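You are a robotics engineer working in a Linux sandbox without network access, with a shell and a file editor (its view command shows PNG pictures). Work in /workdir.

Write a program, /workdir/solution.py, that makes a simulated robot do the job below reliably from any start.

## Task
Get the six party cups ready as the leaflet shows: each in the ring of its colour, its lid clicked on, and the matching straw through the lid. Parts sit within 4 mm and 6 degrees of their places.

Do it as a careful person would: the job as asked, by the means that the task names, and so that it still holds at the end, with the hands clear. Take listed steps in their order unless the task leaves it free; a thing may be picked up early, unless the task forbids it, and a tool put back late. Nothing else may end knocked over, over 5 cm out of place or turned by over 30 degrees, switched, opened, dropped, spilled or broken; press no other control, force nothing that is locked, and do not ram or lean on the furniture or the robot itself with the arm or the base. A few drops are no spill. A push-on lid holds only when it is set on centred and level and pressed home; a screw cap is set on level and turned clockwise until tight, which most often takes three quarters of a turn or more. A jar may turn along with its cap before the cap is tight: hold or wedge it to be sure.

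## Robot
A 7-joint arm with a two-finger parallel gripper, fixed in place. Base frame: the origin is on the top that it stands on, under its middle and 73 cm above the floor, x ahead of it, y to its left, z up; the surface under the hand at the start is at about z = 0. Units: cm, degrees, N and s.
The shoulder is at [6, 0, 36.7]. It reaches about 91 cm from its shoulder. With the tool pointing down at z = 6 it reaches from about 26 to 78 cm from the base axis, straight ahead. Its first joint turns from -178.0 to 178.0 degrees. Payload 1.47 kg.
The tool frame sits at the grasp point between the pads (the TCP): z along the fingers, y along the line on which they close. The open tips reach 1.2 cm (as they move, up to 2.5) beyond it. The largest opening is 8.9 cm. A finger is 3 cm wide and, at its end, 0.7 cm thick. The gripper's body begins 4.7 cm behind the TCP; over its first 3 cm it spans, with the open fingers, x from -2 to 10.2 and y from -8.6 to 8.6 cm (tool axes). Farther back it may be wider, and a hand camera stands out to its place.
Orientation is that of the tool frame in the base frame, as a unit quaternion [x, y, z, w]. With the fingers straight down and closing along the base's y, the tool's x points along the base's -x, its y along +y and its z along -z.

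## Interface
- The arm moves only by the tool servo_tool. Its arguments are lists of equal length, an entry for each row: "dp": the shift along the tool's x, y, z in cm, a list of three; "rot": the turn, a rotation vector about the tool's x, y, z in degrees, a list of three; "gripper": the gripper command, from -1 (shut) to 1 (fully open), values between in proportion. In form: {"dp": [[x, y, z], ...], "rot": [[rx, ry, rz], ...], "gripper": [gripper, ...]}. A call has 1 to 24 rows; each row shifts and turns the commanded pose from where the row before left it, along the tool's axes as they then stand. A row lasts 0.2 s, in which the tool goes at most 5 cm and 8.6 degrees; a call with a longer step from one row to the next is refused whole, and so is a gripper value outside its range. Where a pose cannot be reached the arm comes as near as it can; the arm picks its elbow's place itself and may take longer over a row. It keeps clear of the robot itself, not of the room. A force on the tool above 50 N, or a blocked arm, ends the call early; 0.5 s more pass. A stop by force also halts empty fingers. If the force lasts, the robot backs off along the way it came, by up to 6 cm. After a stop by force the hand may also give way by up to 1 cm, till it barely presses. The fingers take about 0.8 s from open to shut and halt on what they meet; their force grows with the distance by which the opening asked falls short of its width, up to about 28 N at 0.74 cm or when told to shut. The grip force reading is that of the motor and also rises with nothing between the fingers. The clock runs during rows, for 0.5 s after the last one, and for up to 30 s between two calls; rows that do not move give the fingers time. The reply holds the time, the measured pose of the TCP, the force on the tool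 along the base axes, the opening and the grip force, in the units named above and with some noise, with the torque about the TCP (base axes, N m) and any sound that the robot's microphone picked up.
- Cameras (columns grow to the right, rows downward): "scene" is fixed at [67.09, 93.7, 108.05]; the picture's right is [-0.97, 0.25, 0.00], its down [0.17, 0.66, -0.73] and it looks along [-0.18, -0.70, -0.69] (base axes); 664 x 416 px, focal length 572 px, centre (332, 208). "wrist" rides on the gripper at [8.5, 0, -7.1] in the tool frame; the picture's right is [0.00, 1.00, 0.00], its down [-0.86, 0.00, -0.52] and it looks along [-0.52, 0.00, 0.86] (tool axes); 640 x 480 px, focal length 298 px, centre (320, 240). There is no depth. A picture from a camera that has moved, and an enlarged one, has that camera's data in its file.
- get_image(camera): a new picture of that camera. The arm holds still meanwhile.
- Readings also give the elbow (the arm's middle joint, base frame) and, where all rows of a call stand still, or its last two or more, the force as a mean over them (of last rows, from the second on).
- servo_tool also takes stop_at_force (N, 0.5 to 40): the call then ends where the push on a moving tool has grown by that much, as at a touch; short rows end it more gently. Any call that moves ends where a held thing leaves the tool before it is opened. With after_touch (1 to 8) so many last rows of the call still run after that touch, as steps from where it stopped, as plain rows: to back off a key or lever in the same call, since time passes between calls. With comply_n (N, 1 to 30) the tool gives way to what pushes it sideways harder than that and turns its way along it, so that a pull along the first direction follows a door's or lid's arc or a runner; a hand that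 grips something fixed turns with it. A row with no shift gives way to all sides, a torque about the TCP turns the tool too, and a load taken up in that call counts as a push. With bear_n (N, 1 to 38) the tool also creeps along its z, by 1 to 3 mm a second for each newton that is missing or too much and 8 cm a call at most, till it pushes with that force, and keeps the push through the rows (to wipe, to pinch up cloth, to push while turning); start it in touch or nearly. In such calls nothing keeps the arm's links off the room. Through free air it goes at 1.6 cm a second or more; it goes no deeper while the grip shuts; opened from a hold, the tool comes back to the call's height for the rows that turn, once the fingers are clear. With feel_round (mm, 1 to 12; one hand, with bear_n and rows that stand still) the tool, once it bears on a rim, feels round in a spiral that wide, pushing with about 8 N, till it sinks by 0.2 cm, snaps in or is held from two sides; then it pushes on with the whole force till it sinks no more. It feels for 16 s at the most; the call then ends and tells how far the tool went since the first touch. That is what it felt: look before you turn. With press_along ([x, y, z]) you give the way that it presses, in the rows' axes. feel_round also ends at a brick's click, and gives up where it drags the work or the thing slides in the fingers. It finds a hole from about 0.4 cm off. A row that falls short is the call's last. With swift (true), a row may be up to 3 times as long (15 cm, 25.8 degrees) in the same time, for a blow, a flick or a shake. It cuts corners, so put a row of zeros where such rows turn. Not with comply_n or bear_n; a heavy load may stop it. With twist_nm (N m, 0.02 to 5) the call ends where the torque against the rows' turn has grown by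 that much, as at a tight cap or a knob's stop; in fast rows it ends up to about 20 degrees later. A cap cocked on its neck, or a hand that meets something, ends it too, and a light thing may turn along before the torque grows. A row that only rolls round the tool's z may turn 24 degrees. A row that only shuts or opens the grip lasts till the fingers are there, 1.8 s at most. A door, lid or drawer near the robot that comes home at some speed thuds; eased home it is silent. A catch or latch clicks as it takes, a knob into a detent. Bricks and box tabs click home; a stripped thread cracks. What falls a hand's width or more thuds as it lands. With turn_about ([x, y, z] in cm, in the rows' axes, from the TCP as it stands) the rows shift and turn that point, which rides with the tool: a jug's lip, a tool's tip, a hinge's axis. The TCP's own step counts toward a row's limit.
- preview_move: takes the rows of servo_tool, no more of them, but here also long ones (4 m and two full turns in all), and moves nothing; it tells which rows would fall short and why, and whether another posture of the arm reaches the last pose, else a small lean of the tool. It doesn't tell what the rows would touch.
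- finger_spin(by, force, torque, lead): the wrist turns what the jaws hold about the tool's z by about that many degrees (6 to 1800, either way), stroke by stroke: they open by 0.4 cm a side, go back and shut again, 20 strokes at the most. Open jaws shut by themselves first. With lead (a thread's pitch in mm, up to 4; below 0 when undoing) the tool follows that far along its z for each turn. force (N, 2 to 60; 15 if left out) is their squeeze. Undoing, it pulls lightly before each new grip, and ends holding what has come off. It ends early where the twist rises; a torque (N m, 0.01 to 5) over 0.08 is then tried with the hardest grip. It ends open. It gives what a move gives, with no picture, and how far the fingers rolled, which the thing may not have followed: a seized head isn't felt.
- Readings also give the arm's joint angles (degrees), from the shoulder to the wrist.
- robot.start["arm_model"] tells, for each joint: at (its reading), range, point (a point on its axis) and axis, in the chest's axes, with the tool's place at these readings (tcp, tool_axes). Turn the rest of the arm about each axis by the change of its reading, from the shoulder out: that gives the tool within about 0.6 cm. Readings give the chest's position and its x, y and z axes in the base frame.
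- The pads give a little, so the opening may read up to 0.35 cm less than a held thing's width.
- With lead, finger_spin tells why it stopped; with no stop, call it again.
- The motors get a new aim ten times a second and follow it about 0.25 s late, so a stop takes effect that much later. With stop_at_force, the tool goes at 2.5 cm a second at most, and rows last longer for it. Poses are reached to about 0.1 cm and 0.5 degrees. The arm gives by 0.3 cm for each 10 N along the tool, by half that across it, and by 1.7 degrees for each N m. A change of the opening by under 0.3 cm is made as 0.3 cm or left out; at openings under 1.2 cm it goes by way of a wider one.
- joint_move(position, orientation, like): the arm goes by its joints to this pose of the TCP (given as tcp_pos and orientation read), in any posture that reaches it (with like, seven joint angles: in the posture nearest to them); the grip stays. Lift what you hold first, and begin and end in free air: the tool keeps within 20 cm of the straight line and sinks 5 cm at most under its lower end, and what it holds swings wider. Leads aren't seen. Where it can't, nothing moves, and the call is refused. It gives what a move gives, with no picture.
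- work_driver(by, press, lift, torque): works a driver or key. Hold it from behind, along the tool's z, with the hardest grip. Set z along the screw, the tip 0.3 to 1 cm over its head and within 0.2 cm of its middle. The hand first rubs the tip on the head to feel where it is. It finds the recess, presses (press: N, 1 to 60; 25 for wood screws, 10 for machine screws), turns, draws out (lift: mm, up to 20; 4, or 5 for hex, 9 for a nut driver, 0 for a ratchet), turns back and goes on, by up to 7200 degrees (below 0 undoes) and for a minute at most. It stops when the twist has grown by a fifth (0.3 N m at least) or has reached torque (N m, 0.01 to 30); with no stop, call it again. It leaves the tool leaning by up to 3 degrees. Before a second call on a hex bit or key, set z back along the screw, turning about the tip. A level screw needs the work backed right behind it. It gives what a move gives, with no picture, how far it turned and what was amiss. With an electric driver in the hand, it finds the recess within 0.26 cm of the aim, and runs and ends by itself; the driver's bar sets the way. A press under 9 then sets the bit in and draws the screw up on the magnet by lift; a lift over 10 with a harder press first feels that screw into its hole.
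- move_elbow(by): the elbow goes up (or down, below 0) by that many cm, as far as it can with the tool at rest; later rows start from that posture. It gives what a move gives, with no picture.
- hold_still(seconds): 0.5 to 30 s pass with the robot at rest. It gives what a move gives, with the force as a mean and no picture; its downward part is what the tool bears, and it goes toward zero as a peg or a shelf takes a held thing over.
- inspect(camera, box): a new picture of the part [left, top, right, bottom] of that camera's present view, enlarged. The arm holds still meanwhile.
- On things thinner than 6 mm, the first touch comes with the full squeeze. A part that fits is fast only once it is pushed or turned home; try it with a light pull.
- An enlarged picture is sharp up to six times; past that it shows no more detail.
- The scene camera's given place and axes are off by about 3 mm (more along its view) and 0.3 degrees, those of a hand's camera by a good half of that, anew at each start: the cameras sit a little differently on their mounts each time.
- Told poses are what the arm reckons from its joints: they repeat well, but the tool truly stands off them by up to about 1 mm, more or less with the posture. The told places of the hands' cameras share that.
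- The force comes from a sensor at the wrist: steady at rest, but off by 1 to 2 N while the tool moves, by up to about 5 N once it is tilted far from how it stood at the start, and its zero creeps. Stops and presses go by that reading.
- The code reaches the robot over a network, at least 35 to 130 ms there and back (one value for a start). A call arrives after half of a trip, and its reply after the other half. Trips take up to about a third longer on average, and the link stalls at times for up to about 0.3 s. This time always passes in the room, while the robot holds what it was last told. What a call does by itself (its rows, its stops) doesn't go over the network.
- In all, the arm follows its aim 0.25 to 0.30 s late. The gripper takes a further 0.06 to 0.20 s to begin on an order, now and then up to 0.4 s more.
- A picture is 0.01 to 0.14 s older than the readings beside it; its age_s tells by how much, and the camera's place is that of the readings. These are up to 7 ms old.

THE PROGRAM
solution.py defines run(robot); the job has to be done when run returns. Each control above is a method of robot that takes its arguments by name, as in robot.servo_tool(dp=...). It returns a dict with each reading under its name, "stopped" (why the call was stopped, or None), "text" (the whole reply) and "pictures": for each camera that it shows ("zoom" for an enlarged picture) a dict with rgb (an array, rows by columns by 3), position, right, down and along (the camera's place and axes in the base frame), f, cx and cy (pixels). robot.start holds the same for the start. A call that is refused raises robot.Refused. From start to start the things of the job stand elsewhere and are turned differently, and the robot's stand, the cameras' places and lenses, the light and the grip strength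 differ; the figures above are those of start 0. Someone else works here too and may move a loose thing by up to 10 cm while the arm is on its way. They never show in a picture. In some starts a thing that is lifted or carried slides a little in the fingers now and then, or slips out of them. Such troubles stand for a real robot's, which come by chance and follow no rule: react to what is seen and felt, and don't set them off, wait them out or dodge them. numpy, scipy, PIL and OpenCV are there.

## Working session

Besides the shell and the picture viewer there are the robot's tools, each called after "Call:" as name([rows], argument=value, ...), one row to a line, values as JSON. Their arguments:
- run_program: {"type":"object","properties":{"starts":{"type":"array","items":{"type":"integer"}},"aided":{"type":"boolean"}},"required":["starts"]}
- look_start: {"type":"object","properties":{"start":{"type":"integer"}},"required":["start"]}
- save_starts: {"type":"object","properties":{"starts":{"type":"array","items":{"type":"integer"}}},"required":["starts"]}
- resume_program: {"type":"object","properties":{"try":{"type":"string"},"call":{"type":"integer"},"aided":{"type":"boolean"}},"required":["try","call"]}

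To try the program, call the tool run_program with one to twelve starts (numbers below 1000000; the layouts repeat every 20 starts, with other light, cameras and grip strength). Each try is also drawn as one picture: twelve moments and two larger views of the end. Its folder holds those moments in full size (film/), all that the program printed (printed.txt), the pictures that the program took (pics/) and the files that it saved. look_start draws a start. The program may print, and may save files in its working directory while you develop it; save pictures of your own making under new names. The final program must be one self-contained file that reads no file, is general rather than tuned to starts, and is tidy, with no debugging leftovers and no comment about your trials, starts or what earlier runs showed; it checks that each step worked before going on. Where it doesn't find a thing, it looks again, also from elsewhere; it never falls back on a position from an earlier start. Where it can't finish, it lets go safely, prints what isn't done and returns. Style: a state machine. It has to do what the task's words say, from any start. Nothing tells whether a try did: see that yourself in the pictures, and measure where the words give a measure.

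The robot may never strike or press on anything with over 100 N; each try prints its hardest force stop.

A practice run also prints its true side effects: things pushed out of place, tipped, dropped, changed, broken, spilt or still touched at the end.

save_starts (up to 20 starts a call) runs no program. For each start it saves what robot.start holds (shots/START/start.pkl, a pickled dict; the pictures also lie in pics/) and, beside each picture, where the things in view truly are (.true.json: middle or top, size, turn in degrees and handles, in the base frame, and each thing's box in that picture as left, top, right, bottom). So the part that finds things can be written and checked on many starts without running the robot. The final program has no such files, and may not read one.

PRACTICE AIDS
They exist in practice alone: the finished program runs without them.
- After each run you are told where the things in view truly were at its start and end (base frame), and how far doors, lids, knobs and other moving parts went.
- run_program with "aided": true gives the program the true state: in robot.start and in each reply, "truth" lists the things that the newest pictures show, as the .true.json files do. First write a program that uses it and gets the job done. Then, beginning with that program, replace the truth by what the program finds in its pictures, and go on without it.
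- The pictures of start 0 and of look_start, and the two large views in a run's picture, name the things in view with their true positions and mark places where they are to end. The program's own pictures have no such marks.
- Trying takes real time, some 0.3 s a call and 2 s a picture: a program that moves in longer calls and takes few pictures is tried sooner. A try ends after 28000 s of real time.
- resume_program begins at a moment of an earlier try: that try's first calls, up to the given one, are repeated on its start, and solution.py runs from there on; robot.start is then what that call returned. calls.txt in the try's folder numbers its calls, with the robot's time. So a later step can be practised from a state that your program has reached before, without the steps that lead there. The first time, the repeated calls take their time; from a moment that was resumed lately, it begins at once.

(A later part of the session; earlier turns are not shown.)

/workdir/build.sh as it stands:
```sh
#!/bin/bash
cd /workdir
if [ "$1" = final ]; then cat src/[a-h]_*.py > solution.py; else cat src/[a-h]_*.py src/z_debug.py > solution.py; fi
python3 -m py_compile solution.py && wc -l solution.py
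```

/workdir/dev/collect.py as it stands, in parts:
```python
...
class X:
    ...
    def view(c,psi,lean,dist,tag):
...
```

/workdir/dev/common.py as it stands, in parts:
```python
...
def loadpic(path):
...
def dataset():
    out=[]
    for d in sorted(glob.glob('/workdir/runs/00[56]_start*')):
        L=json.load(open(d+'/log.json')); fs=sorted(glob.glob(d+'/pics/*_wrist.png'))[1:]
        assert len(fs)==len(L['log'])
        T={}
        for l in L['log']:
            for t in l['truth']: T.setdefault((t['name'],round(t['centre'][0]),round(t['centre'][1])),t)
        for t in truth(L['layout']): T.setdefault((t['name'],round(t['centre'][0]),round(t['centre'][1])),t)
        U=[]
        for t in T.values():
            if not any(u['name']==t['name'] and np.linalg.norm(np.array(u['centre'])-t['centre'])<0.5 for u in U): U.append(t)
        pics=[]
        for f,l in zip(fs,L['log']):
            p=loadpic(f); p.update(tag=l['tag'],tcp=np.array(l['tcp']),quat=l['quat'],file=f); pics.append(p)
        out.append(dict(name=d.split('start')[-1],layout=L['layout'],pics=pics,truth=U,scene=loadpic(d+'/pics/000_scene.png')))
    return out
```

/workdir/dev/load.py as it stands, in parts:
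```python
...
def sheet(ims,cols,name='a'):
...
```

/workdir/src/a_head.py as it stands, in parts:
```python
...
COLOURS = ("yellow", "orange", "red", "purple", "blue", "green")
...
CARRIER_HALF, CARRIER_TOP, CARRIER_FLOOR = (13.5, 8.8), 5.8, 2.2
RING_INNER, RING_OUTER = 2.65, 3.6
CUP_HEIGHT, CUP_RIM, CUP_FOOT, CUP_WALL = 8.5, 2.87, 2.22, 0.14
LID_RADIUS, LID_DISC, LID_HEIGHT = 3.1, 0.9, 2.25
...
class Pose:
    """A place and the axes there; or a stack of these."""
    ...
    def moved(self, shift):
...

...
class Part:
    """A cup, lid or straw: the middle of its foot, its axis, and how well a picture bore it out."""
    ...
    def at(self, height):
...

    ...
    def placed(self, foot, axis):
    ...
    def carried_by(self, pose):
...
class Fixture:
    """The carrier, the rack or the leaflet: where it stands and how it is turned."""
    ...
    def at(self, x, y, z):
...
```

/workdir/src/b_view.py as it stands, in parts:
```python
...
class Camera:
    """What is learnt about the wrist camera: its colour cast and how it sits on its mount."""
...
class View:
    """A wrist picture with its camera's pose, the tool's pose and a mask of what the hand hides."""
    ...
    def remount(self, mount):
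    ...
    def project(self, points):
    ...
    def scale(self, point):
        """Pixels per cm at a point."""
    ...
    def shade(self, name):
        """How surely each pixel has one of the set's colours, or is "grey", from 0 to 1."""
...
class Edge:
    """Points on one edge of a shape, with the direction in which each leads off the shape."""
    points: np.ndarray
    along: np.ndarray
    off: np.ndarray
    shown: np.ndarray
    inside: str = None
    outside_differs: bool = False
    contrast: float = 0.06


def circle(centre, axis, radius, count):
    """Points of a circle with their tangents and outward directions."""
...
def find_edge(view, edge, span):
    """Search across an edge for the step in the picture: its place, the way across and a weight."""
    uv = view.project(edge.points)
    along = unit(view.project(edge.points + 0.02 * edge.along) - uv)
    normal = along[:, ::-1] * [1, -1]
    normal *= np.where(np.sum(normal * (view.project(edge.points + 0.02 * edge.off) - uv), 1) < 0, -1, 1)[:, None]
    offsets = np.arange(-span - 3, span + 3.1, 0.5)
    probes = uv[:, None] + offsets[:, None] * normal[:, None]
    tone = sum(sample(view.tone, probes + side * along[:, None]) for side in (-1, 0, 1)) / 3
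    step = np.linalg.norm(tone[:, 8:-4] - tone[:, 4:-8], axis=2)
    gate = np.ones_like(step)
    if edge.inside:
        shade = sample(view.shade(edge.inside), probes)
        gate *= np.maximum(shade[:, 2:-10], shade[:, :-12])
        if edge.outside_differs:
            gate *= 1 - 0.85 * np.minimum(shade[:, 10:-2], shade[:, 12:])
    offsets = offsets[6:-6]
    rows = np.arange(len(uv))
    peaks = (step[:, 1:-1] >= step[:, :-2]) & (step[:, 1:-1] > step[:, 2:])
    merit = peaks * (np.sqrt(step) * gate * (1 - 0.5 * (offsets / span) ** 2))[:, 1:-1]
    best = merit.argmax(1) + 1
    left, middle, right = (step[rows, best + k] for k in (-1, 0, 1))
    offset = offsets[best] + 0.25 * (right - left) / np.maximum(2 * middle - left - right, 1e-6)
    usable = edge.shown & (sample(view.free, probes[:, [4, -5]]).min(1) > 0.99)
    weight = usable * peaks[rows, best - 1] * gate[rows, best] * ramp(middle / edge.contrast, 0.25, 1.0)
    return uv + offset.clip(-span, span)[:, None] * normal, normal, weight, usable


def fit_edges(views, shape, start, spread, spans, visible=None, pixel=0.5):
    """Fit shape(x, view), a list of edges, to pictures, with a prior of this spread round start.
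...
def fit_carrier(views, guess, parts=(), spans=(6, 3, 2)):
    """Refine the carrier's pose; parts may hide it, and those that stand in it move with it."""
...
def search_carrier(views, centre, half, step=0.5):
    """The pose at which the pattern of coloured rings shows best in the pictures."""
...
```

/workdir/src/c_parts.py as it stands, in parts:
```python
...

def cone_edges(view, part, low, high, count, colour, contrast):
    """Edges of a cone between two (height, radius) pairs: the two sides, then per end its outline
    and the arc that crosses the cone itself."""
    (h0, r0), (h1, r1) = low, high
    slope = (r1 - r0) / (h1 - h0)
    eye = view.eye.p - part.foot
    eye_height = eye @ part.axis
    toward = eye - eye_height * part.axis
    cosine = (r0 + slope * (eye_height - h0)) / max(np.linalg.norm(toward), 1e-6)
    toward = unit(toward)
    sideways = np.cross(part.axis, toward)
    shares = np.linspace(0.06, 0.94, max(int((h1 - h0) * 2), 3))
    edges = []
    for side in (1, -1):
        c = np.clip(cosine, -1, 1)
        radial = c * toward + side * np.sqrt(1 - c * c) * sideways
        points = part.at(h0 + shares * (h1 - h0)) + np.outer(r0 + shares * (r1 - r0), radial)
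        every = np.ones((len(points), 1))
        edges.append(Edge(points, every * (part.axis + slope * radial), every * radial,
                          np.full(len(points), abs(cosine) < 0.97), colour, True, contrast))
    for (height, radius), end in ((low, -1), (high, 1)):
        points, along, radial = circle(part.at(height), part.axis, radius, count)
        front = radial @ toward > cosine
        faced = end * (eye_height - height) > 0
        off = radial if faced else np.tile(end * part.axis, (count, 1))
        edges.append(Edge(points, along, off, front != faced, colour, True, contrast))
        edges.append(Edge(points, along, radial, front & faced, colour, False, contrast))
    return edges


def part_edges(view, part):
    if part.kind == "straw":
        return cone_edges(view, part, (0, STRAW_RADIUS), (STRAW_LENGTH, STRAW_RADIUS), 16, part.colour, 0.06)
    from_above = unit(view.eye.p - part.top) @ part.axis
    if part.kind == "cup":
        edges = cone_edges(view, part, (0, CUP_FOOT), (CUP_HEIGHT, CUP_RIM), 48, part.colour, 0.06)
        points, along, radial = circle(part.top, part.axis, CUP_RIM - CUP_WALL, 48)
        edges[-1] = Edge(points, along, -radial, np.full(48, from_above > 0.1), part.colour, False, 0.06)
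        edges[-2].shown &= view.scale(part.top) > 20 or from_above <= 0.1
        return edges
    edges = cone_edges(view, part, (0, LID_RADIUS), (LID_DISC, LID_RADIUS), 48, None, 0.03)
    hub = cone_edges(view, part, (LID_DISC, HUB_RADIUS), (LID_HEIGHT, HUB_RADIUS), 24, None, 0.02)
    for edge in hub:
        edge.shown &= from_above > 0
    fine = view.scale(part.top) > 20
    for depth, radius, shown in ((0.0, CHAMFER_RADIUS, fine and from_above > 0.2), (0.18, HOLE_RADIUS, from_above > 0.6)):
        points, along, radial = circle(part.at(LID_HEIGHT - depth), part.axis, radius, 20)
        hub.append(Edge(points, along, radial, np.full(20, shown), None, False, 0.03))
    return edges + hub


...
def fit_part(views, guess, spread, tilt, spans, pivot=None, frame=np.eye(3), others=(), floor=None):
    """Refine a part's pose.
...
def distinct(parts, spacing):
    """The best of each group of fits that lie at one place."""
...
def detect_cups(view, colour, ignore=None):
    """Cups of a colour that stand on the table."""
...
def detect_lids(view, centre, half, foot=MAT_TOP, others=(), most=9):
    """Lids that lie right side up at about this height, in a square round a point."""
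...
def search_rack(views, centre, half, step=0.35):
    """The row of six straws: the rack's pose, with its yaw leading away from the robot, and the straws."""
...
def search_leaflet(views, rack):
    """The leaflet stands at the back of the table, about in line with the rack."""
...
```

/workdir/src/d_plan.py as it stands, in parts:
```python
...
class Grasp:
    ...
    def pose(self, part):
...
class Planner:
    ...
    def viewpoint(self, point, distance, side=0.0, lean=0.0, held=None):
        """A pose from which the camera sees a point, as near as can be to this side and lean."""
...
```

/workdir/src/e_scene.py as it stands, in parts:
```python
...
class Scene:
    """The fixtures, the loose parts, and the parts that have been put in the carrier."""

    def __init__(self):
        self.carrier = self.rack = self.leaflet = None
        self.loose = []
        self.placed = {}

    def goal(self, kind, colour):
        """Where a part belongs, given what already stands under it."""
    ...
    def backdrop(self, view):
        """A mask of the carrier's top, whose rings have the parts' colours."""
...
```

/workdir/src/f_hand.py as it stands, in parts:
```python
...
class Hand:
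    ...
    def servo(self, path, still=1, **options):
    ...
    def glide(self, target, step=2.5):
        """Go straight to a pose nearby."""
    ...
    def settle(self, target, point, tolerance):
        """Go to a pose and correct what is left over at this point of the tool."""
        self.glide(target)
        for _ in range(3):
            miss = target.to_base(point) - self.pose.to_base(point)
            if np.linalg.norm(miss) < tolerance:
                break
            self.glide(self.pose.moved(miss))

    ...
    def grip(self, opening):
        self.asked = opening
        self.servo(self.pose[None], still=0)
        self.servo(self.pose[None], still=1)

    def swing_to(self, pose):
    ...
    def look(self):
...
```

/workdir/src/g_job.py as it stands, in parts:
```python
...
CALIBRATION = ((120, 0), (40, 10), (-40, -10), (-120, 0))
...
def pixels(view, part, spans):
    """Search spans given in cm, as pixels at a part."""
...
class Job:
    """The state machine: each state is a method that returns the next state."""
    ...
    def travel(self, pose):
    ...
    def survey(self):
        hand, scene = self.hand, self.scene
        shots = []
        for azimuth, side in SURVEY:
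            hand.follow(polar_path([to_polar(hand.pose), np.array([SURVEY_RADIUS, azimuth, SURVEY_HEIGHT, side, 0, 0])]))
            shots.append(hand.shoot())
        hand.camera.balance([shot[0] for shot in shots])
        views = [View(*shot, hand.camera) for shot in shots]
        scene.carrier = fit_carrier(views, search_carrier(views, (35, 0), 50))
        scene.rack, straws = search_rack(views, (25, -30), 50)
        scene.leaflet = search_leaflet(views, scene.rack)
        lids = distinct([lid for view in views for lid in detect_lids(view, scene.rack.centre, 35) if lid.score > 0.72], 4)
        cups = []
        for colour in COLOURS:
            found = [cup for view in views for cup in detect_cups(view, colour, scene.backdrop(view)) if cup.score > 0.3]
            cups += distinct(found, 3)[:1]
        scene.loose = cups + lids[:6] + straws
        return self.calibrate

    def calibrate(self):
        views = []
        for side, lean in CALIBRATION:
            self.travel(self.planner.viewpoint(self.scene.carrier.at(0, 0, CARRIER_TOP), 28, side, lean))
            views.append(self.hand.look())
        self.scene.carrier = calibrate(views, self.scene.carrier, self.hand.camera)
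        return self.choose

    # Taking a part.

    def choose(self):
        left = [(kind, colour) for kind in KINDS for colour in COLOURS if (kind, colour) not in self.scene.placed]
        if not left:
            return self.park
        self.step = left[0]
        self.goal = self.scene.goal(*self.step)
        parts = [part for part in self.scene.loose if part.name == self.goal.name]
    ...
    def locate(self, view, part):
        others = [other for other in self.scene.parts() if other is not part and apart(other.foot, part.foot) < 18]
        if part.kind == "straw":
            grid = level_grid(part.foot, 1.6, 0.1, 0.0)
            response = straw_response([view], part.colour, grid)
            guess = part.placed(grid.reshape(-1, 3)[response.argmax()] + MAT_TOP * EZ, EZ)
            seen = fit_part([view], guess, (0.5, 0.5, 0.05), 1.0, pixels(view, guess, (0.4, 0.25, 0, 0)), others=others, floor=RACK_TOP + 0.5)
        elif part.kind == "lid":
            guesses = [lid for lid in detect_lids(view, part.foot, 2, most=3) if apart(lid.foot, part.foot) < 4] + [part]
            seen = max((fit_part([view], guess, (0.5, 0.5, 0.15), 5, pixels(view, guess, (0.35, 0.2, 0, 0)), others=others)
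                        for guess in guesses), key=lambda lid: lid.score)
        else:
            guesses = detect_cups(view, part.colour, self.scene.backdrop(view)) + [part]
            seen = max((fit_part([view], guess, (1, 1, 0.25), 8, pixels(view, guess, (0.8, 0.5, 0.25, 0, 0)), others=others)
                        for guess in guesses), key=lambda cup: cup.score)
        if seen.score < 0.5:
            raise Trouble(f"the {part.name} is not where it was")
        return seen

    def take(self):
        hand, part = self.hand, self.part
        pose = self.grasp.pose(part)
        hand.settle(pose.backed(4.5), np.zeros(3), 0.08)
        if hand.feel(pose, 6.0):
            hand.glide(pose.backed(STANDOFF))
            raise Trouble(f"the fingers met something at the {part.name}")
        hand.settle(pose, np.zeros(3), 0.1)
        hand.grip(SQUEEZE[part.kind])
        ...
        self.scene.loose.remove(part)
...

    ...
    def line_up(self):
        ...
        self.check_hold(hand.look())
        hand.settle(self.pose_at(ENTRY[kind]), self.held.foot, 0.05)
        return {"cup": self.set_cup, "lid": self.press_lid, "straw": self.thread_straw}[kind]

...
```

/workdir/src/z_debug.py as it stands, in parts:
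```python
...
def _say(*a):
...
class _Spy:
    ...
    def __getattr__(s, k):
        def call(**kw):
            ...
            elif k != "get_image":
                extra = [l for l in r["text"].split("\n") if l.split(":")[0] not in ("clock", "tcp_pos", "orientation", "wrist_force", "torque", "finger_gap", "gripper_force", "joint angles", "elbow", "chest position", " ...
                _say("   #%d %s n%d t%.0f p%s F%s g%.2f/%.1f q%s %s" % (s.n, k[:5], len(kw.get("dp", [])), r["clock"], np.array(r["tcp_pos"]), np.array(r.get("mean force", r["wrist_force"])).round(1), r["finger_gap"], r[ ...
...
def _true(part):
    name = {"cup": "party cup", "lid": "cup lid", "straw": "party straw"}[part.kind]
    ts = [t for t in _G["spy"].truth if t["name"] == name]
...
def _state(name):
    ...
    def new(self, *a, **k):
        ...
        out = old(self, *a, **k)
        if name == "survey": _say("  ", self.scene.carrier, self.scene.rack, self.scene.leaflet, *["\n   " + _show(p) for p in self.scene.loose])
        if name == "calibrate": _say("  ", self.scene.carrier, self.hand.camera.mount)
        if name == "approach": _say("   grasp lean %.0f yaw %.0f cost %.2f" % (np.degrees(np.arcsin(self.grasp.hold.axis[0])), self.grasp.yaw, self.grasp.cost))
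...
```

```bash
cd /workdir; cut -c1-200 runs/008_start0/trace.txt | grep -v "^   #.*picture" | sed -n 1,140p; ls runs/008_start0/pics | grep wrist.png | tail -4
```

```text
== wake None cpu 0
   #1 servo n6 t2 p[ 19.98 -41.37  38.04] F[ 0.3 -0.1  0. ] g8.88/0.0 q[-72  -8   1 117   0  71 109] joints allow a turn about the tool's z of: [70.0, -280.0]
   #2 joint n0 t5 p[ 18.16 -36.03  40.02] F[ 0.  -0.5 -0.1] g8.88/0.1 q[-69 -19  -2 124  -1  75   0] 
== survey None cpu 0
   #4 servo n14 t8 p[ 18.97 -35.67  40.  ] F[ 0.3 -0.4  0. ] g8.88/0.0 q[-81 -20  10 124   4  75  87] joints allow a turn about the tool's z of: [90.0, -330.0]
   #7 servo n10 t11 p[ 40.57 -16.07  40.04] F[ 0.6 -0.2  0. ] g8.88/0.0 q[-60 -22  29 123  11  77  80] joints allow a turn about the tool's z of: [150.0, -270.0]
   #8 move_ n0 t12 p[ 40.55 -16.11  40.04] F[ 0.2 -0.5 -0.1] g8.88/0.0 q[-38 -19  11 124   4  76  87] out of reach, approached as far as the arm can: row 1
   #11 servo n10 t15 p[41.62 13.11 39.97] F[ 0.1 -0.3 -0.2] g8.88/0.1 q[-16 -23  30 124  12  76  80] joints allow a turn about the tool's z of: [150.0, -270.0]
   #12 move_ n0 t16 p[41.65 13.06 39.96] F[ 0.  -0.3  0.1] g8.88/0.1 q[  1 -20  16 124   6  75  85] out of reach, approached as far as the arm can: row 1
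   #15 servo n16 t20 p[37.81 20.72 39.97] F[ 0.5 -0.4  0. ] g8.88/0.0 q[ 21 -20  11 124   4  75  -7] joints allow a turn about the tool's z of: [200.0, -180.0]
   #17 servo n15 t23 p[32.87 26.85 39.93] F[ 0.2  0.  -0.1] g8.88/0.1 q[ 38 -19   6 124   2  75 -92] joints allow a turn about the tool's z of: [280.0, -90.0]
   #20 servo n10 t26 p[43.91 -0.05 40.07] F[-0.1 -0.2 -0.1] g8.88/0.0 q[ 17 -20 -14 124  -5  76 -85] joints allow a turn about the tool's z of: [270.0, -150.0]
   #23 servo n10 t29 p[ 32.86 -26.89  40.04] F[-0.1  0.   0. ] g8.88/0.1 q[ -3 -24 -35 124 -14  77 -77] joints allow a turn about the tool's z of: [270.0, -150.0]
   #24 move_ n0 t30 p[ 32.88 -26.88  40.02] F[ 0.1  0.2 -0.3] g8.88/0.0 q[-17 -21 -23 124  -8  76 -82] out of reach, approached as far as the arm can: row 1
   Fixture(centre=array([37.39, -2.45]), yaw=np.float64(148.19940639323823), score=0.502809243464094) Fixture(centre=array([ 24.35, -35.9 ]), yaw=-50, score=np.float32(0.58075)) Fixture(centre=array([
   yellow cup [73.38 10.21  0.43] tilt 0.3 s0.91 
   orange cup [53.18 29.34  0.58] tilt 11.8 s0.70 
   red cup [50.51 10.06  0.48] tilt 0.2 s0.63 
   purple cup [67.33  1.52  0.48] tilt 0.3 s0.68 
   blue cup [72.89 24.54  0.55] tilt 10.1 s0.75 
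   green cup [43.5  19.91  0.57] tilt 10.4 s0.69 
   lid [  9.94 -18.94   0.6 ] tilt 0.5 s0.98 
   lid [ 17.4  -13.46   0.58] tilt 0.5 s0.96 
   lid [ 17.94 -31.82   0.59] tilt 0.4 s0.96 
   lid [ 11.81 -39.29   0.6 ] tilt 1.2 s0.96 
   lid [  2.93 -25.17   0.59] tilt 0.7 s0.94 
   lid [ 24.15 -24.08   0.59] tilt 0.7 s0.92 
   yellow straw [ 32.75 -28.55   0.6 ] tilt 0.0 s0.67 
   orange straw [ 16.3 -42.9   0.6] tilt 0.0 s0.33 
   red straw [ 26.1 -34.5   0.6] tilt 0.0 s0.63 
   purple straw [ 22.95 -37.3    0.6 ] tilt 0.0 s0.65 
   blue straw [ 29.25 -31.7    0.6 ] tilt 0.0 s0.68 
   green straw [ 19.45 -40.1    0.6 ] tilt 0.0 s0.55
== calibrate None cpu 8
   #27 servo n12 t40 p[36.58 -1.11 24.7 ] F[ 0.2 -0.2 -0.3] g8.88/0.1 q[   9  -26  -11  156   -7   51 -112] joints allow a turn about the tool's z of: [340.0, -110.0]
   #30 servo n14 t44 p[36.15 -3.71 24.89] F[-0.2 -0.2 -0.1] g8.88/0.0 q[ -7 -33  -4 162   8  44 -57] joints allow a turn about the tool's z of: [270.0, -170.0]
   #33 servo n17 t48 p[40.52 -6.2  24.32] F[-0.2  0.   0.1] g8.88/0.0 q[-22 -10   9 141   8  58  31] joints allow a turn about the tool's z of: [150.0, -210.0]
   #36 servo n14 t52 p[36.42 -3.72 24.77] F[ 0.3 -0.2  0.2] g8.88/0.1 q[-30 -28  23 156  14  52 106] joints allow a turn about the tool's z of: [110.0, -340.0]
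   #37 move_ n0 t53 p[36.44 -3.71 24.8 ] F[ 0.2 -0.4 -0.1] g8.88/0.1 q[-12 -26   5 156   3  51 115] out of reach, approached as far as the arm can: row 1
   Fixture(centre=array([37.71, -2.4 ]), yaw=np.float64(148.3176918352663), score=0.9100440696433738) [ 0.18  0.   -0.17  0.    0.32  0.03]
== choose None cpu 9
== approach ('cup', 'yellow') cpu 9
   #40 servo n19 t59 p[55.18  1.43 20.38] F[-0.1 -0.2 -0.1] g7.28/0.0 q[ -2  13   7 123 -13  44  19] joints allow a turn about the tool's z of: [160.0, -200.0]
   #42 servo n19 t64 p[72.6  12.01 15.94] F[-0.5  0.2 -0.2] g7.28/0.0 q[  1  52  20  71 -35  61 -82] joints allow a turn about the tool's z of: [290.0, -100.0]
   locate yellow cup [73.71 10.19  0.52] tilt 0.3 s0.74 err [-0.07 -0.   -0.13] true tilt 0
   grasp lean -15 yaw 114 cost 0.39
== take ('cup', 'yellow') cpu 10
   #44 servo n4 t65 p[73.3  11.3  13.07] F[ 0.  -0.3 -0.1] g7.28/0.1 q[  2  56  19  69 -36  59 -82] joints allow a turn about the tool's z of: [290.0, -100.0]
   #45 servo n11 t68 p[73.71 10.3   8.7 ] F[ 0.  -0.2 -0.1] g7.28/0.1 q[  2  61  18  66 -37  56 -82] joints allow a turn about the tool's z of: [290.0, -100.0]
   #46 servo n2 t69 p[73.72 10.31  8.7 ] F[ 0.1 -0.2 -0.3] g7.28/0.0 q[  2  61  18  66 -37  57 -81] joints allow a turn about the tool's z of: [290.0, -100.0]
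   #47 servo n1 t71 p[73.72 10.32  8.72] F[-0.  -0.2 -0. ] g5.52/6.4 q[  2  61  18  66 -37  57 -81] joints allow a turn about the tool's z of: [290.0, -100.0]
   #48 servo n2 t72 p[73.72 10.32  8.72] F[-0.  -0.2  0.2] g5.52/7.1 q[  2  61  18  66 -37  57 -81] joints allow a turn about the tool's z of: [290.0, -100.0]
   #49 servo n6 t74 p[73.76 10.33 16.26] F[-0.3 -0.3 -0.2] g5.52/6.3 q[  2  54  19  67 -34  63 -84] joints allow a turn about the tool's z of: [290.0, -100.0]
== carry ('cup', 'yellow') cpu 10
   #51 servo n13 t77 p[54.01  2.57 20.8 ] F[-0.3 -0.3 -0.2] g5.52/7.3 q[-10  15  17 119 -16  53 -46] joints allow a turn about the tool's z of: [230.0, -160.0]
   #53 servo n13 t80 p[26.57 -1.6  20.91] F[-0.1 -0.6 -0.4] g5.52/6.3 q[-17 -32  14 164   7  62  -7] joints allow a turn about the tool's z of: [100.0, -240.0]
   check_hold yellow cup [1.89 0.06 8.04] tilt 164.8 s0.72 axis [-14.97  -0.49 -55.31] err [-0.17  0.02 -0.14] true tilt 0
   check_carrier [37.66 -2.41] 148.4 s0.94
== line_up ('cup', 'yellow') cpu 11
   #55 servo n2 t82 p[28.74 -1.7  20.91] F[ 0.  -0.1 -0.2] g5.52/6.7 q[-18 -26  14 160   7  60  -6] joints allow a turn about the tool's z of: [240.0, -240.0]
   #56 servo n5 t84 p[28.73 -1.7  15.85] F[-0.1 -0.3 -0.1] g5.52/7.0 q[-18 -16  15 163   6  48  -6] joints allow a turn about the tool's z of: [220.0, -180.0]
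   check_hold yellow cup [1.88 0.05 8.05] tilt 164.8 s0.63 axis [-14.99  -0.36 -55.3 ] err [-0.13  0.05 -0.14] true tilt 0
   #58 servo n2 t85 p[28.71 -1.7  14.92] F[ 0.  -0.2  0.2] g5.52/6.6 q[-18 -14  15 164   6  46  -4] joints allow a turn about the tool's z of: [220.0, -180.0]
   #59 servo n2 t86 p[28.81 -1.72 14.9 ] F[-0.2 -0.4  0. ] g5.52/6.2 q[-19 -14  15 164   6  46  -4] joints allow a turn about the tool's z of: [220.0, -180.0]
   #60 servo n2 t87 p[28.82 -1.61 14.89] F[-0.1 -0.3  0. ] g5.52/6.7 q[-18 -14  15 164   6  46  -4] joints allow a turn about the tool's z of: [220.0, -180.0]
   #61 servo n2 t88 p[28.78 -1.73 14.89] F[-0.3 -0.4 -0.3] g5.52/6.8 q[-19 -14  15 164   6  46  -4] joints allow a turn about the tool's z of: [220.0, -180.0]
== set_cup ('cup', 'yellow') cpu 11
   #62 servo n11 t91 p[28.82 -1.72 10.82] F[-0.1  0.1 -0.2] g5.52/6.7 q[-20  -4  16 164   3  35  -2] joints allow a turn about the tool's z of: [180.0, -170.0]
   #63 servo n8 t93 p[28.88 -1.69 10.39] F[-0.3 -0.2 -0.4] g5.52/7.5 q[-20  -3  16 164   2  34  -2] joints allow a turn about the tool's z of: [170.0, -170.0] | stopped in row 7: the force on the tool
== release ('cup', 'yellow') cpu 11
   #64 servo n1 t94 p[28.89 -1.69 10.39] F[-0.1 -0.   0. ] g7.32/0.1 q[-20  -3  16 164   2  34  -2] joints allow a turn about the tool's z of: [170.0, -170.0]
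   #65 servo n2 t95 p[28.89 -1.69 10.39] F[-0.1 -0.1 -0. ] g7.32/0.0 q[-20  -3  16 164   2  34  -2] joints allow a turn about the tool's z of: [170.0, -170.0]
   #66 servo n5 t97 p[28.73 -1.69 17.92] F[ 0.2 -0.1  0.2] g7.32/0.0 q[-18 -20  14 162   6  54  -5] joints allow a turn about the tool's z of: [230.0, -180.0]
   check_placed yellow cup [28.71 -1.74  2.18] tilt 0.7 s0.79 err [ 0.05  0.06 -0.07] true tilt 0
== choose ('cup', 'yellow') cpu 11
== approach ('cup', 'orange') cpu 11
   #69 servo n16 t101 p[50.92 31.57 15.92] F[-0.2  0.   0. ] g7.32/0.1 q[ 13  31  28 109 -36  48  26] joints allow a turn about the tool's z of: [210.0, -220.0]
   #70 move_ n0 t102 p[51.03 31.51 15.97] F[ 0.1 -0.1  0. ] g7.32/0.1 q[ 25  28  15 110 -27  45  21] out of reach, approached as far as the arm can: row 1
   locate orange cup [52.79 29.66  0.31] tilt 11.6 s0.57 err [ 0.06  0.03 -0.13] true tilt 12
   grasp lean 0 yaw 397 cost 0.00
== take ('cup', 'orange') cpu 12
   #72 servo n4 t103 p[50.77 31.36 12.82] F[-0.3  0.3  0.1] g7.32/0.0 q[ 25  31  14 110 -29  41  23] joints allow a turn about the tool's z of: [210.0, -220.0]
   #73 servo n2 t104 p[50.97 31.38 12.73] F[-0.1 -0.1  0. ] g7.32/0.1 q[ 25  32  14 110 -29  41  23] joints allow a turn about the tool's z of: [210.0, -220.0]
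   #74 servo n11 t107 p[51.57 30.74  8.33] F[-0.2 -0.2  0.2] g7.32/0.1 q[ 26  37  11 110 -32  35  25] joints allow a turn about the tool's z of: [210.0, -220.0]
   #75 servo n2 t108 p[51.6  30.86  8.33] F[0.1 0.2 0.1] g7.32/0.0 q[ 26  37  11 110 -32  36  25] joints allow a turn about the tool's z of: [210.0, -220.0]
   #76 servo n1 t110 p[51.63 30.81  8.33] F[-0.1 -0.2  0. ] g5.60/8.1 q[ 26  37  11 109 -32  36  25] joints allow a turn about the tool's z of: [210.0, -220.0]
   #77 servo n2 t111 p[51.63 30.81  8.33] F[-0.  -0.3  0. ] g5.60/8.0 q[ 26  37  11 109 -32  36  25] joints allow a turn about the tool's z of: [210.0, -220.0]
   #78 servo n6 t113 p[50.55 31.9  15.7 ] F[-0.1 -0.3 -0.4] g5.60/8.3 q[ 25  28  15 110 -27  44  22] joints allow a turn about the tool's z of: [210.0, -210.0]
== carry ('cup', 'orange') cpu 12
   #80 servo n19 t117 p[32.09 -5.27 20.96] F[ 0.1 -0.2 -0.3] g5.60/8.2 q[ -5 -31  -7 166  -5  45   4] joints allow a turn about the tool's z of: [220.0, -220.0]
   check_hold orange cup [-0.16  0.13  8.19] tilt 179.1 s0.67 axis [ -0.18  -0.86 -57.29] err [ 0.03  0.11 -0.14] true tilt 1
   check_carrier [37.68 -2.41] 148.3 s0.84
== line_up ('cup', 'orange') cpu 13
   #82 servo n4 t120 p[35.58 -6.12 20.92] F[-0.4 -0.2  0.1] g5.60/7.9 q[ -4 -22  -8 160  -4  42   2] joints allow a turn about the tool's z of: [220.0, -220.0]
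   #83 servo n5 t121 p[35.62 -5.93 15.79] F[ 0.4 -0.1 -0.1] g5.60/7.4 q[ -3 -12  -9 162  -2  30   0] joints allow a turn about the tool's z of: [180.0, -220.0]
   check_hold orange cup [-0.17  0.11  8.22] tilt 179.3 s0.51 axis [ -0.29  -0.64 -57.3 ] err [-0.02  0.06 -0.21] true tilt 0
   #85 servo n2 t122 p[35.64 -6.03 14.84] F[-0.1 -0.1 -0.2] g5.60/8.4 q[ -3 -10  -9 162  -2  28   1] joints allow a turn about the tool's z of: [180.0, -220.0]
   #86 servo n2 t123 p[35.65 -6.03 14.86] F[-0.2 -0.1 -0.2] g5.60/8.6 q[ -3 -10  -9 162  -2  28   1] joints allow a turn about the tool's z of: [180.0, -220.0]
   #87 servo n2 t124 p[35.78 -5.94 14.84] F[-0.5 -0.2 -0.3] g5.60/7.8 q[ -3 -10  -9 162  -2  28   1] joints allow a turn about the tool's z of: [180.0, -220.0]
   #88 servo n2 t125 p[35.65 -6.04 14.83] F[-0.2 -0.1 -0.1] g5.60/8.7 q[ -3 -10  -9 162  -2  28   1] joints allow a turn about the tool's z of: [180.0, -220.0]
== set_cup ('cup', 'orange') cpu 13
   #89 servo n11 t128 p[35.57 -6.06 10.75] F[ 0.2 -0.5 -0.3] g5.60/7.4 q[ -2   0  -9 163   1  17  -1] joints allow a turn about the tool's z of: [170.0, -170.0]
   #90 servo n8 t130 p[35.72 -6.01 10.29] F[ 0.  -0.2  0. ] g5.60/8.3 q[ -2   2  -9 162   3  16  -3] joints allow a turn about the tool's z of: [180.0, -170.0] | stopped in row 7: the force on the too
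== release ('cup', 'orange') cpu 13
   #91 servo n1 t131 p[35.72 -6.01 10.29] F[-0.2 -0.1  0. ] g7.32/0.1 q[ -2   2  -9 163   3  16  -3] joints allow a turn about the tool's z of: [180.0, -170.0]
   #92 servo n2 t132 p[35.72 -6.01 10.29] F[-0.2 -0.1 -0. ] g7.32/0.1 q[ -2   2  -9 163   3  16  -3] joints allow a turn about the tool's z of: [180.0, -170.0]
   #93 servo n5 t134 p[35.74 -6.   17.83] F[-0.2  0.  -0.1] g7.32/0.0 q[ -4 -16  -8 161  -3  35   2] joints allow a turn about the tool's z of: [220.0, -220.0]
   check_placed orange cup [35.78 -6.08  2.18] tilt 1.1 s0.77 err [ 0.1  -0.06 -0.07] true tilt 0
== choose ('cup', 'orange') cpu 13
== approach ('cup', 'red') cpu 13
   #96 servo n9 t136 p[50.45 10.07 16.19] F[-0.3 -0.1 -0.2] g7.32/0.0 q[ 10  13   3 131  -1  37   4] joints allow a turn about the tool's z of: [180.0, -220.0]
== recover ('cup', 'red') the red cup is not where it was cpu 13
102_wrist.png
113_wrist.png
117_wrist.png
118_wrist.png
```

```bash
cd /workdir/dev; cat > replay.py <<'E'
from load import *
class FakeHand:
    def __init__(s,gap): s.gap=gap
def looks(prefix):
    d=glob.glob(f'/workdir/runs/{prefix}')[0]
    L=pickle.load(open(d+'/looks.pkl','rb')); fs=sorted(glob.glob(d+'/pics/*_wrist.png'),key=lambda f:int(f.split('/')[-1].split('_')[0]))[1:]
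    if len(fs)!=len(L): print('mismatch',len(fs),len(L))
    for l,f in zip(L,fs): l['file']=f
    last=L[-1]
    for l in L: l['gains']=last['gains']; l['mount']=last['mount']
    return L
def view_of(l):
    cam=Camera(); cam.gains,cam.mount=l['gains'],l['mount']
    return View(loadpic(l['file']),Pose(*l['tool']),l['gap'],cam)
def job_of(l):
    j=Job.__new__(Job); j.scene=sc=Scene(); j.hand=FakeHand(l['gap']); j.step=l['step']
    sc.carrier,sc.rack,sc.leaflet=[f and Fixture(**f) for f in l['fixtures']]
    sc.loose=[Part(**p) for p in l['loose']]; sc.placed={k:Part(**p) for k,p in l['placed'].items()}
    j.held=l['held'] and Part(**l['held'])
    return j
def true_err(l,part):
    name={"cup":"party cup","lid":"cup lid","straw":"party straw"}[part.kind]
    ts=[t for t in l['truth'] if t['name']==name]
    if not ts: return np.full(3,np.nan),-1
    t=min(ts,key=lambda t:np.linalg.norm(part.middle-t['centre'])); return part.middle-t['centre'],t['tilt']
def hits(view,part,size=420,span=2,text='',half=None):
    """crop with the model's edge points: green where borne out, red where not"""
    c=view.project(part.middle); half=half or view.scale(part.middle)*max(part.length*0.55,4.6); k=size/2/half
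    M=np.float32([[k,0,size/2-k*(c[0]-.5)-.5],[0,k,size/2-k*(c[1]-.5)-.5]])
    im=cv2.warpAffine(np.uint8(np.clip(view.rgb,0,1)**0.7*255),M,(size,size),flags=cv2.INTER_CUBIC)
    for e in part_edges(view,part):
        t,n,w,u=find_edge(view,e,span); uv=view.project(e.points); miss=np.abs(np.sum((uv-t)*n,1))
        for a,b,c2,m in zip(uv,w,u,miss):
            if c2: cv2.circle(im,tuple(np.int32(np.clip((a-c)*k+size/2-0.5,-5000,5000)*16)),18,(0,255,255) if b>0.5 and m<1.25 else (255,255,255) if m<1.25 and b>0.1 else (255,0,255),-1,cv2.LINE_AA,4)
    cv2.putText(im,text,(3,12),0,0.4,(255,255,0),1)
    return im
E
cat > t6.py <<'E'
from replay import *
L=looks('008_start0'); ims=[]
for l in L:
    if l['state'] in('approach','line_up','release'):
        v=view_of(l); j=job_of(l)
        if l['state']=='approach':
            p=[p for p in j.scene.loose if p.name=='%s %s'%l['step'][::-1]][0]
            s=fit_part([v],p,(1,1,.25),8,pixels(v,p,(0.8,0.5,0.25,0,0)))
        elif l['state']=='line_up': s=j.held.carried_by(v.tool)
        else: s=j.scene.placed[l['step']]
        ims.append(hits(v,s,text='%s %.2f'%(l['state'],s.score)))
sheet(ims[:3]+ims[3:5]+ims[6:],3)
E
python3 t6.py
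```

```text
(no output)
```

View /workdir/view/a.png

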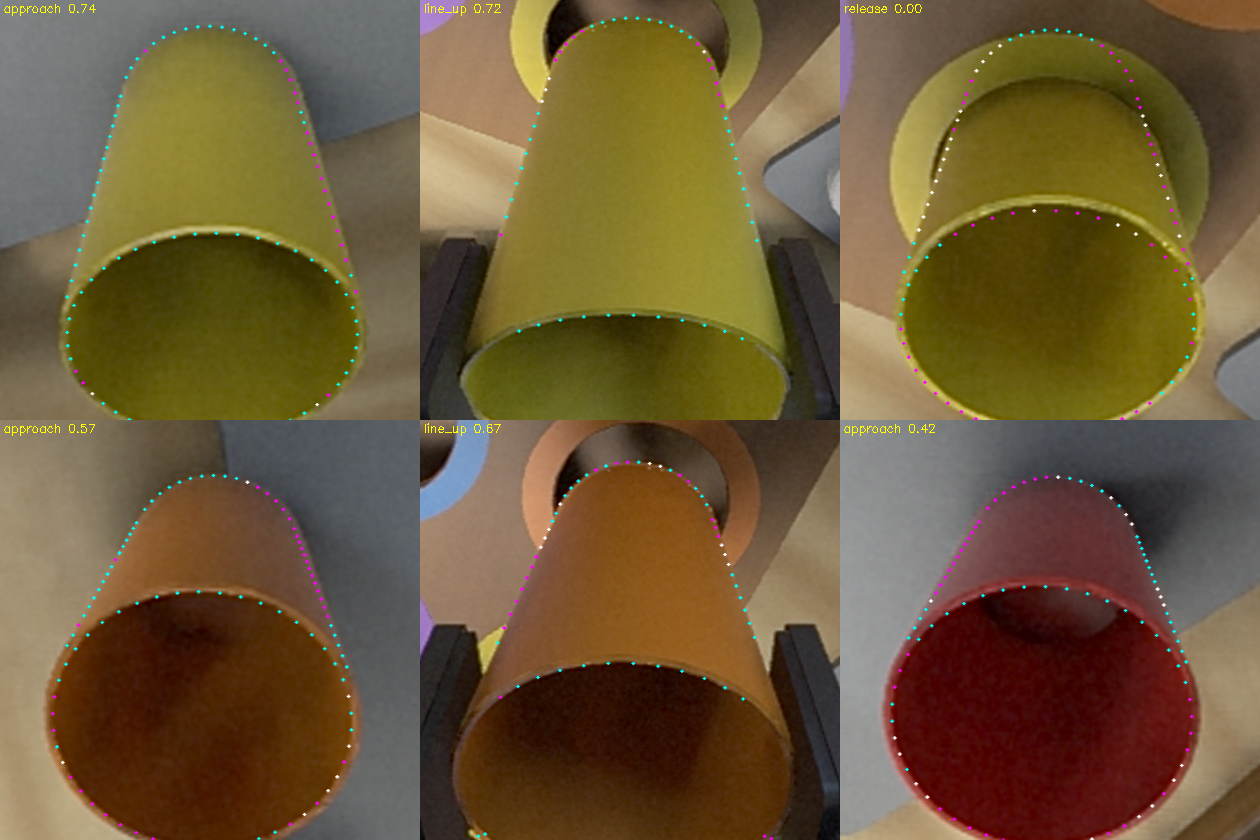

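```bash
cd /workdir; python3 - <<'E'
s=open('src/b_view.py').read()
s=s.replace('''        gate *= np.maximum(shade[:, 2:-10], shade[:, :-12])
        if edge.outside_differs:
            gate *= 1 - 0.85 * np.minimum(shade[:, 10:-2], shade[:, 12:])
''','''        gate *= edge.pale + (1 - edge.pale) * np.maximum(shade[:, 2:-10], shade[:, :-12])
        if edge.outside_differs:
            gate *= 1 - 0.7 * np.minimum(shade[:, 10:-2], shade[:, 12:])
''')
s=s.replace('''    contrast: float = 0.06
''','''    contrast: float = 0.06
    pale: float = 0.0
''')
s=s.replace('''    """Points on one edge of a shape, with the direction in which each leads off the shape."""''','''    """Points on one edge of a shape, with the direction in which each leads off the shape.

    The shape's side of the edge should have the colour inside; where it has not, as on a glossy wall
    seen at a slant, the edge counts with the weight pale.
    """''')
open('src/b_view.py','w').write(s)
s=open('src/c_parts.py').read()
s=s.replace("colour, True, contrast))","colour, True, contrast, pale))").replace("colour, False, contrast))","colour, False, contrast, pale))")
s=s.replace("def cone_edges(view, part, low, high, count, colour, contrast):","def cone_edges(view, part, low, high, count, colour, contrast, pale=0.0):")
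s=s.replace("48, part.colour, 0.06)","48, part.colour, 0.06, 0.7)").replace("16, part.colour, 0.06)","16, part.colour, 0.06, 0.4)")
open('src/c_parts.py','w').write(s)
E
cd dev; cat > t6.py <<'E'
from replay import *
import load
L=looks('008_start0'); ims=[]
for l in L:
    if l['state'] in('approach','release','carry'):
        v=view_of(l); j=job_of(l)
        if l['state']=='approach':
            p=[p for p in j.scene.loose if p.name=='%s %s'%l['step'][::-1]][0]
        elif l['state']=='carry': p=j.held.carried_by(v.tool)
        else: p=j.scene.placed[l['step']]
        s=fit_part([v],p,(1,1,.25),8,pixels(v,p,(0.8,0.5,0.25,0,0)),floor=6.1 if l['state']=='release' else None)
        e,t=true_err(l,s); print(l['state'],s.name,'%.2f'%s.score,e,s.tilt,t)
        s0=s.placed(s.foot-[0,0,e[2]+0.03],s.axis)
        def shape(x,view):
            load.CUP_RIM,load.CUP_WALL,load.CUP_FOOT=x[4:]
            E=part_edges(view,s0.placed(s0.foot+[x[0],x[1],0],s0.axis+[x[2]/57,x[3]/57,0]))
            if l['state']=='release':
                for k in E: k.shown=k.shown&(k.points[:,2]>6.1)
            return E
        x,sc=fit_edges([v],shape,[0,0,0,0,2.87,.14,2.22],[1,1,2,2,.2,.1,.2],(4,3,2,2)); load.CUP_RIM,load.CUP_WALL,load.CUP_FOOT=2.87,.14,2.22
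        print('    ',x.round(3).tolist(),'%.2f'%sc)
E
python3 t6.py
```

```text
approach yellow cup 0.75 [-0.03 -0.01 -0.14] 0.173150655959479 0
     [0.073, -0.081, -0.655, 0.975, 2.906, 0.199, 2.353] 0.86
carry yellow cup 0.74 [-0.18  0.02 -0.15] 0.3133939942229748 0
     [0.066, -0.018, 0.862, -0.081, 2.897, 0.23, 2.213] 0.77
release yellow cup 0.82 [ 0.03  0.06 -0.1 ] 0.6987073228388051 0
     [0.015, -0.028, 0.282, 0.159, 2.872, 0.167, 2.264] 0.82
approach orange cup 0.70 [ 0.13  0.   -0.07] 12.612315728880958 12
     [-0.137, -0.012, 1.09, 0.241, 2.829, 0.125, 2.323] 0.70
carry orange cup 0.74 [ 0.04  0.11 -0.13] 1.1030485615305805 1
     [-0.021, -0.014, 0.767, -0.21, 2.874, 0.191, 2.253] 0.74
release orange cup 0.77 [ 0.09 -0.06 -0.1 ] 1.1106108462168112 0
     [-0.028, 0.005, 0.472, -0.09, 2.865, 0.16, 2.232] 0.78
approach red cup 0.62 [ 0.07 -0.04 -0.13] 0.6620427878765495 0
     [-0.059, -0.008, 0.712, 0.078, 2.846, 0.134, 2.278] 0.62
```

```bash
cd /workdir; python3 - <<'E'
s=open('src/a_head.py').read()
s=s.replace("8.5, 2.87, 2.22, 0.14","8.5, 2.88, 2.27, 0.16")
open('src/a_head.py','w').write(s)
s=open('src/g_job.py').read()
s=s.replace("seen.score < 0.5","seen.score < 0.3")
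old=s[s.index("        views = [View(*shot, hand.camera) for shot in shots]"):s.index("    # Taking a part.")]
new='''        self.overview = [View(*shot, hand.camera) for shot in shots]
        self.map_table()
        return self.calibrate

    def map_table(self):
        scene, views = self.scene, self.overview
        scene.carrier = fit_carrier(views, search_carrier(views, (35, 0), 50))
        scene.rack, straws = search_rack(views, (25, -30), 50)
        scene.leaflet = search_leaflet(views, scene.rack)
        lids = distinct([lid for view in views for lid in detect_lids(view, scene.rack.centre, 35) if lid.score > 0.72], 4)
        cups = []
        for colour in COLOURS:
            found = [cup for view in views for cup in detect_cups(view, colour, scene.backdrop(view)) if cup.score > 0.3]
            cups += distinct(found, 3)[:1]
        scene.loose = cups + lids[:6] + straws

    def calibrate(self):
        views = []
        for side, lean in CALIBRATION:
            self.travel(self.planner.viewpoint(self.scene.carrier.at(0, 0, CARRIER_TOP), 28, side, lean))
            views.append(self.hand.look())
        carrier = calibrate(views, self.scene.carrier, self.hand.camera)
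        for view in self.overview:
            view.remount(self.hand.camera.mount)
        self.map_table()
        self.scene.carrier = carrier
        return self.choose

'''
s=s.replace(old,new)
s=s.replace("np.zeros(3), 0.08)","np.zeros(3), 0.15)").replace("np.zeros(3), 0.1)","np.zeros(3), 0.15)").replace("self.held.foot, 0.05)","self.held.foot, 0.15 if kind == \"cup\" else 0.08)")
open('src/g_job.py','w').write(s)
s=open('src/f_hand.py').read()
s=s.replace("self.glide(self.pose.moved(miss))","self.glide(self.pose.moved(0.7 * miss))")
s=s.replace('''        self.servo(self.pose[None], still=0)
        self.servo(self.pose[None], still=1)
''','''        self.servo(self.pose[None])
''')
open('src/f_hand.py','w').write(s)
s=open('src/z_debug.py').read()
s=s.replace('''"chest axes", "mean force")]''','''"chest axes", "mean force") and not l.startswith(("joints allow", "out of reach, appr") if k == "move_elbow" else "joints allow")]''')
s=s.replace('''if name == "survey": _say(''','''if name == "calibrate": _say(''')
open('src/z_debug.py','w').write(s)
E
./build.sh
```

```text
1563 solution.py
```

Call:
run_program(starts=[0,4,14], aided=true)

```text
start 0: the program ran to its end; ended at 318 s after 213 calls; force stops 0; side effects: pc lid4 is still touched; picture: runs/009_start0/film.png
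truly, at the start (base frame, cm): cup carrier middle [37.7, -2.4, 2.9], turned 148.0 degrees; party cup middle [50.6, 10.5, 4.9], turned -115.0 degrees; party straw middle [26.4, -34.2, 8.1], turned -138.0 degrees; party cup middle [52.1, 30.2, 4.6], turned 2.0 degrees; party straw middle [16.5, -43.0, 8.1], turned -138.0 degrees; party cup middle [73.8, 10.2, 4.9], turned 5.0 degrees; party straw middle [33.0, -28.4, 8.1], turned -138.0 degrees; party cup middle [42.8, 21.3, 4.6], turned -49.0 degrees; party straw middle [19.8, -40.1, 8.1], turned -138.0 degrees; party cup middle [73.0, 24.9, 4.6], turned 8.0 degrees; party straw middle [29.7, -31.3, 8.1], turned -138.0 degrees; party cup middle [67.5, 1.9, 4.9], turned 37.0 degrees; party straw middle [23.1, -37.2, 8.1], turned -138.0 degrees; cup lid middle [17.1, -13.0, 1.7], turned -138.0 degrees; cup lid middle [10.1, -19.3, 1.7], turned -138.0 degrees; cup lid middle [3.1, -25.5, 1.7], turned -138.0 degrees
truly, at the end (base frame, cm): cup carrier middle [37.7, -2.4, 2.9], turned 148.0 degrees; party cup middle [42.6, -10.3, 6.5], turned -144.0 degrees; party cup middle [35.7, -6.0, 6.5], turned -46.0 degrees; party cup middle [28.3, -1.6, 6.5], turned -111.0 degrees; party cup middle [47.0, -3.2, 6.5], turned -65.0 degrees; party cup middle [40.0, 1.2, 6.5], turned -97.0 degrees; party cup middle [33.0, 5.5, 6.5], turned 66.0 degrees; cup lid middle [28.3, -1.6, 11.1], turned -110.0 degrees; cup lid middle [10.1, -19.3, 1.7], turned -138.0 degrees; cup lid middle [3.1, -25.5, 1.7], turned -138.0 degrees; cup lid middle [35.7, -6.0, 11.7], turned -92.0 degrees; cup lid middle [18.1, -32.2, 1.7], turned -34.0 degrees; cup lid middle [12.0, -39.7, 1.7], turned 40.0 degrees; party cup leaflet middle [57.2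, -26.5, 13.3], turned -136.0 degrees; parts board middle [16.8, -26.7, 2.1], turned -138.0 degrees; parts board middle [60.5, 15.2, 0.3], turned -135.0 degrees
Trouble: the lid catches on the cup's rim

start 4: the program ran to its end; ended at 304 s after 200 calls; force stops 0; side effects: pc lid4 is still touched; picture: runs/009_start4/film.png
truly, at the start (base frame, cm): cup carrier middle [27.5, 2.5, 2.9], turned -94.0 degrees; party cup middle [16.1, 45.7, 4.7], turned 156.0 degrees; party straw middle [38.1, -24.8, 8.1], turned -89.0 degrees; party cup middle [31.2, 45.1, 4.9], turned -157.0 degrees; party straw middle [38.2, -38.0, 8.1], turned -89.0 degrees; party cup middle [15.9, 34.3, 4.6], turned -11.0 degrees; party straw middle [38.0, -16.0, 8.1], turned -89.0 degrees; party cup middle [16.1, 25.7, 4.7], turned -103.0 degrees; party straw middle [38.2, -33.6, 8.1], turned -89.0 degrees; party cup middle [42.2, 43.0, 4.9], turned 7.0 degrees; party straw middle [38.0, -20.4, 8.1], turned -89.0 degrees; party cup middle [29.0, 33.7, 4.9], turned -149.0 degrees; party straw middle [38.1, -29.2, 8.1], turned -89.0 degrees; cup lid middle [16.0, -17.8, 1.7], turned -89.0 degrees; cup lid middle [28.2, -17.5, 1.7], turned -3.0 degrees; cup lid middle [30.3, -29.5, 1.7], turned -154.0 degrees
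truly, at the end (base frame, cm): cup carrier middle [27.5, 2.5, 2.9], turned -94.0 degrees; party cup middle [32.3, 10.4, 6.5], turned 149.0 degrees; party straw middle [38.1, -24.8, 8.1], turned -89.0 degrees; party cup middle [31.7, 2.4, 6.5], turned -169.0 degrees; party straw middle [38.2, -38.0, 8.1], turned -89.0 degrees; party cup middle [31.2, -6.0, 6.5], turned -99.0 degrees; party straw middle [38.0, -16.0, 8.1], turned -89.0 degrees; party cup middle [24.0, 11.1, 6.5], turned -131.0 degrees; party straw middle [38.2, -33.6, 8.1], turned -89.0 degrees; party cup middle [23.4, 2.8, 6.5], turned -26.0 degrees; party cup middle [22.8, -5.5, 6.5], turned 124.0 degrees; party straw middle [38.1, -29.2, 8.1], turned -89.0 degrees; cup lid middle [16.0, -17.8, 1.7], turned -89.0 degrees; cup lid middle [16.1, -27.2, 1.7], turned -89.0 degrees; cup lid middle [31.2, -6.0, 11.8], turned 44.0 degrees; cup lid middle [30.3, -29.5, 1.7], turned -154.0 degrees
Trouble: the lid catches on the cup's rim

start 14: the program ran to its end; ended at 475 s after 308 calls; force stops 0; side effects: pc lid3 is still touched; picture: runs/009_start14/film.png
truly, at the start (base frame, cm): cup carrier middle [42.7, 4.4, 2.9], turned 165.0 degrees; party cup middle [80.6, 13.2, 4.6], turned -154.0 degrees; party straw middle [32.7, -26.9, 8.1], turned -138.0 degrees; party cup middle [79.3, 27.9, 4.9], turned -43.0 degrees; party straw middle [22.9, -35.7, 8.1], turned -138.0 degrees; party cup middle [66.0, 27.5, 4.9], turned 62.0 degrees; party straw middle [39.3, -21.0, 8.1], turned -138.0 degrees; party cup middle [61.3, 17.2, 4.9], turned -76.0 degrees; party straw middle [26.1, -32.8, 8.1], turned -138.0 degrees; party cup middle [86.4, 22.3, 4.9], turned 166.0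 degrees; party straw middle [36.0, -24.0, 8.1], turned -138.0 degrees; party cup middle [61.1, 37.6, 4.9], turned -92.0 degrees; party straw middle [29.4, -29.9, 8.1], turned -138.0 degrees; cup lid middle [23.4, -5.7, 1.7], turned -138.0 degrees; cup lid middle [16.4, -12.0, 1.7], turned -138.0 degrees; cup lid middle [9.4, -18.3, 1.7], turned -138.0 degrees
truly, at the end (base frame, cm): cup carrier middle [42.7, 4.4, 2.9], turned 165.0 degrees; party cup middle [49.4, -1.6, 6.5], turned -161.0 degrees; party straw middle [32.7, -26.9, 8.1], turned -138.0 degrees; party cup middle [41.5, 0.2, 6.5], turned 136.0 degrees; party straw middle [22.9, -35.7, 8.1], turned -138.0 degrees; party cup middle [33.5, 2.4, 6.5], turned -32.0 degrees; party cup middle [51.8, 6.4, 6.5], turned -63.0 degrees; party straw middle [26.1, -32.8, 8.1], turned -138.0 degrees; party cup middle [43.8, 8.3, 6.5], turned 46.0 degrees; party straw middle [36.0, -24.0, 8.1], turned -138.0 degrees; party cup middle [35.6, 10.4, 6.5], turned -89.0 degrees; party straw middle [29.4, -29.9, 8.1], turned -138.0 degrees; cup lid middle [33.5, 2.4, 11.1], turned -83.0 degrees; cup lid middle [35.6, 10.4, 11.1], turned -110.0 degrees; cup lid middle [43.8, 8.2, 11.8], turned -44.0 degrees; cup lid middle [41.5, 0.2, 11.1], turned -125.0 degrees
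Trouble: the lid catches on the cup's rim
```

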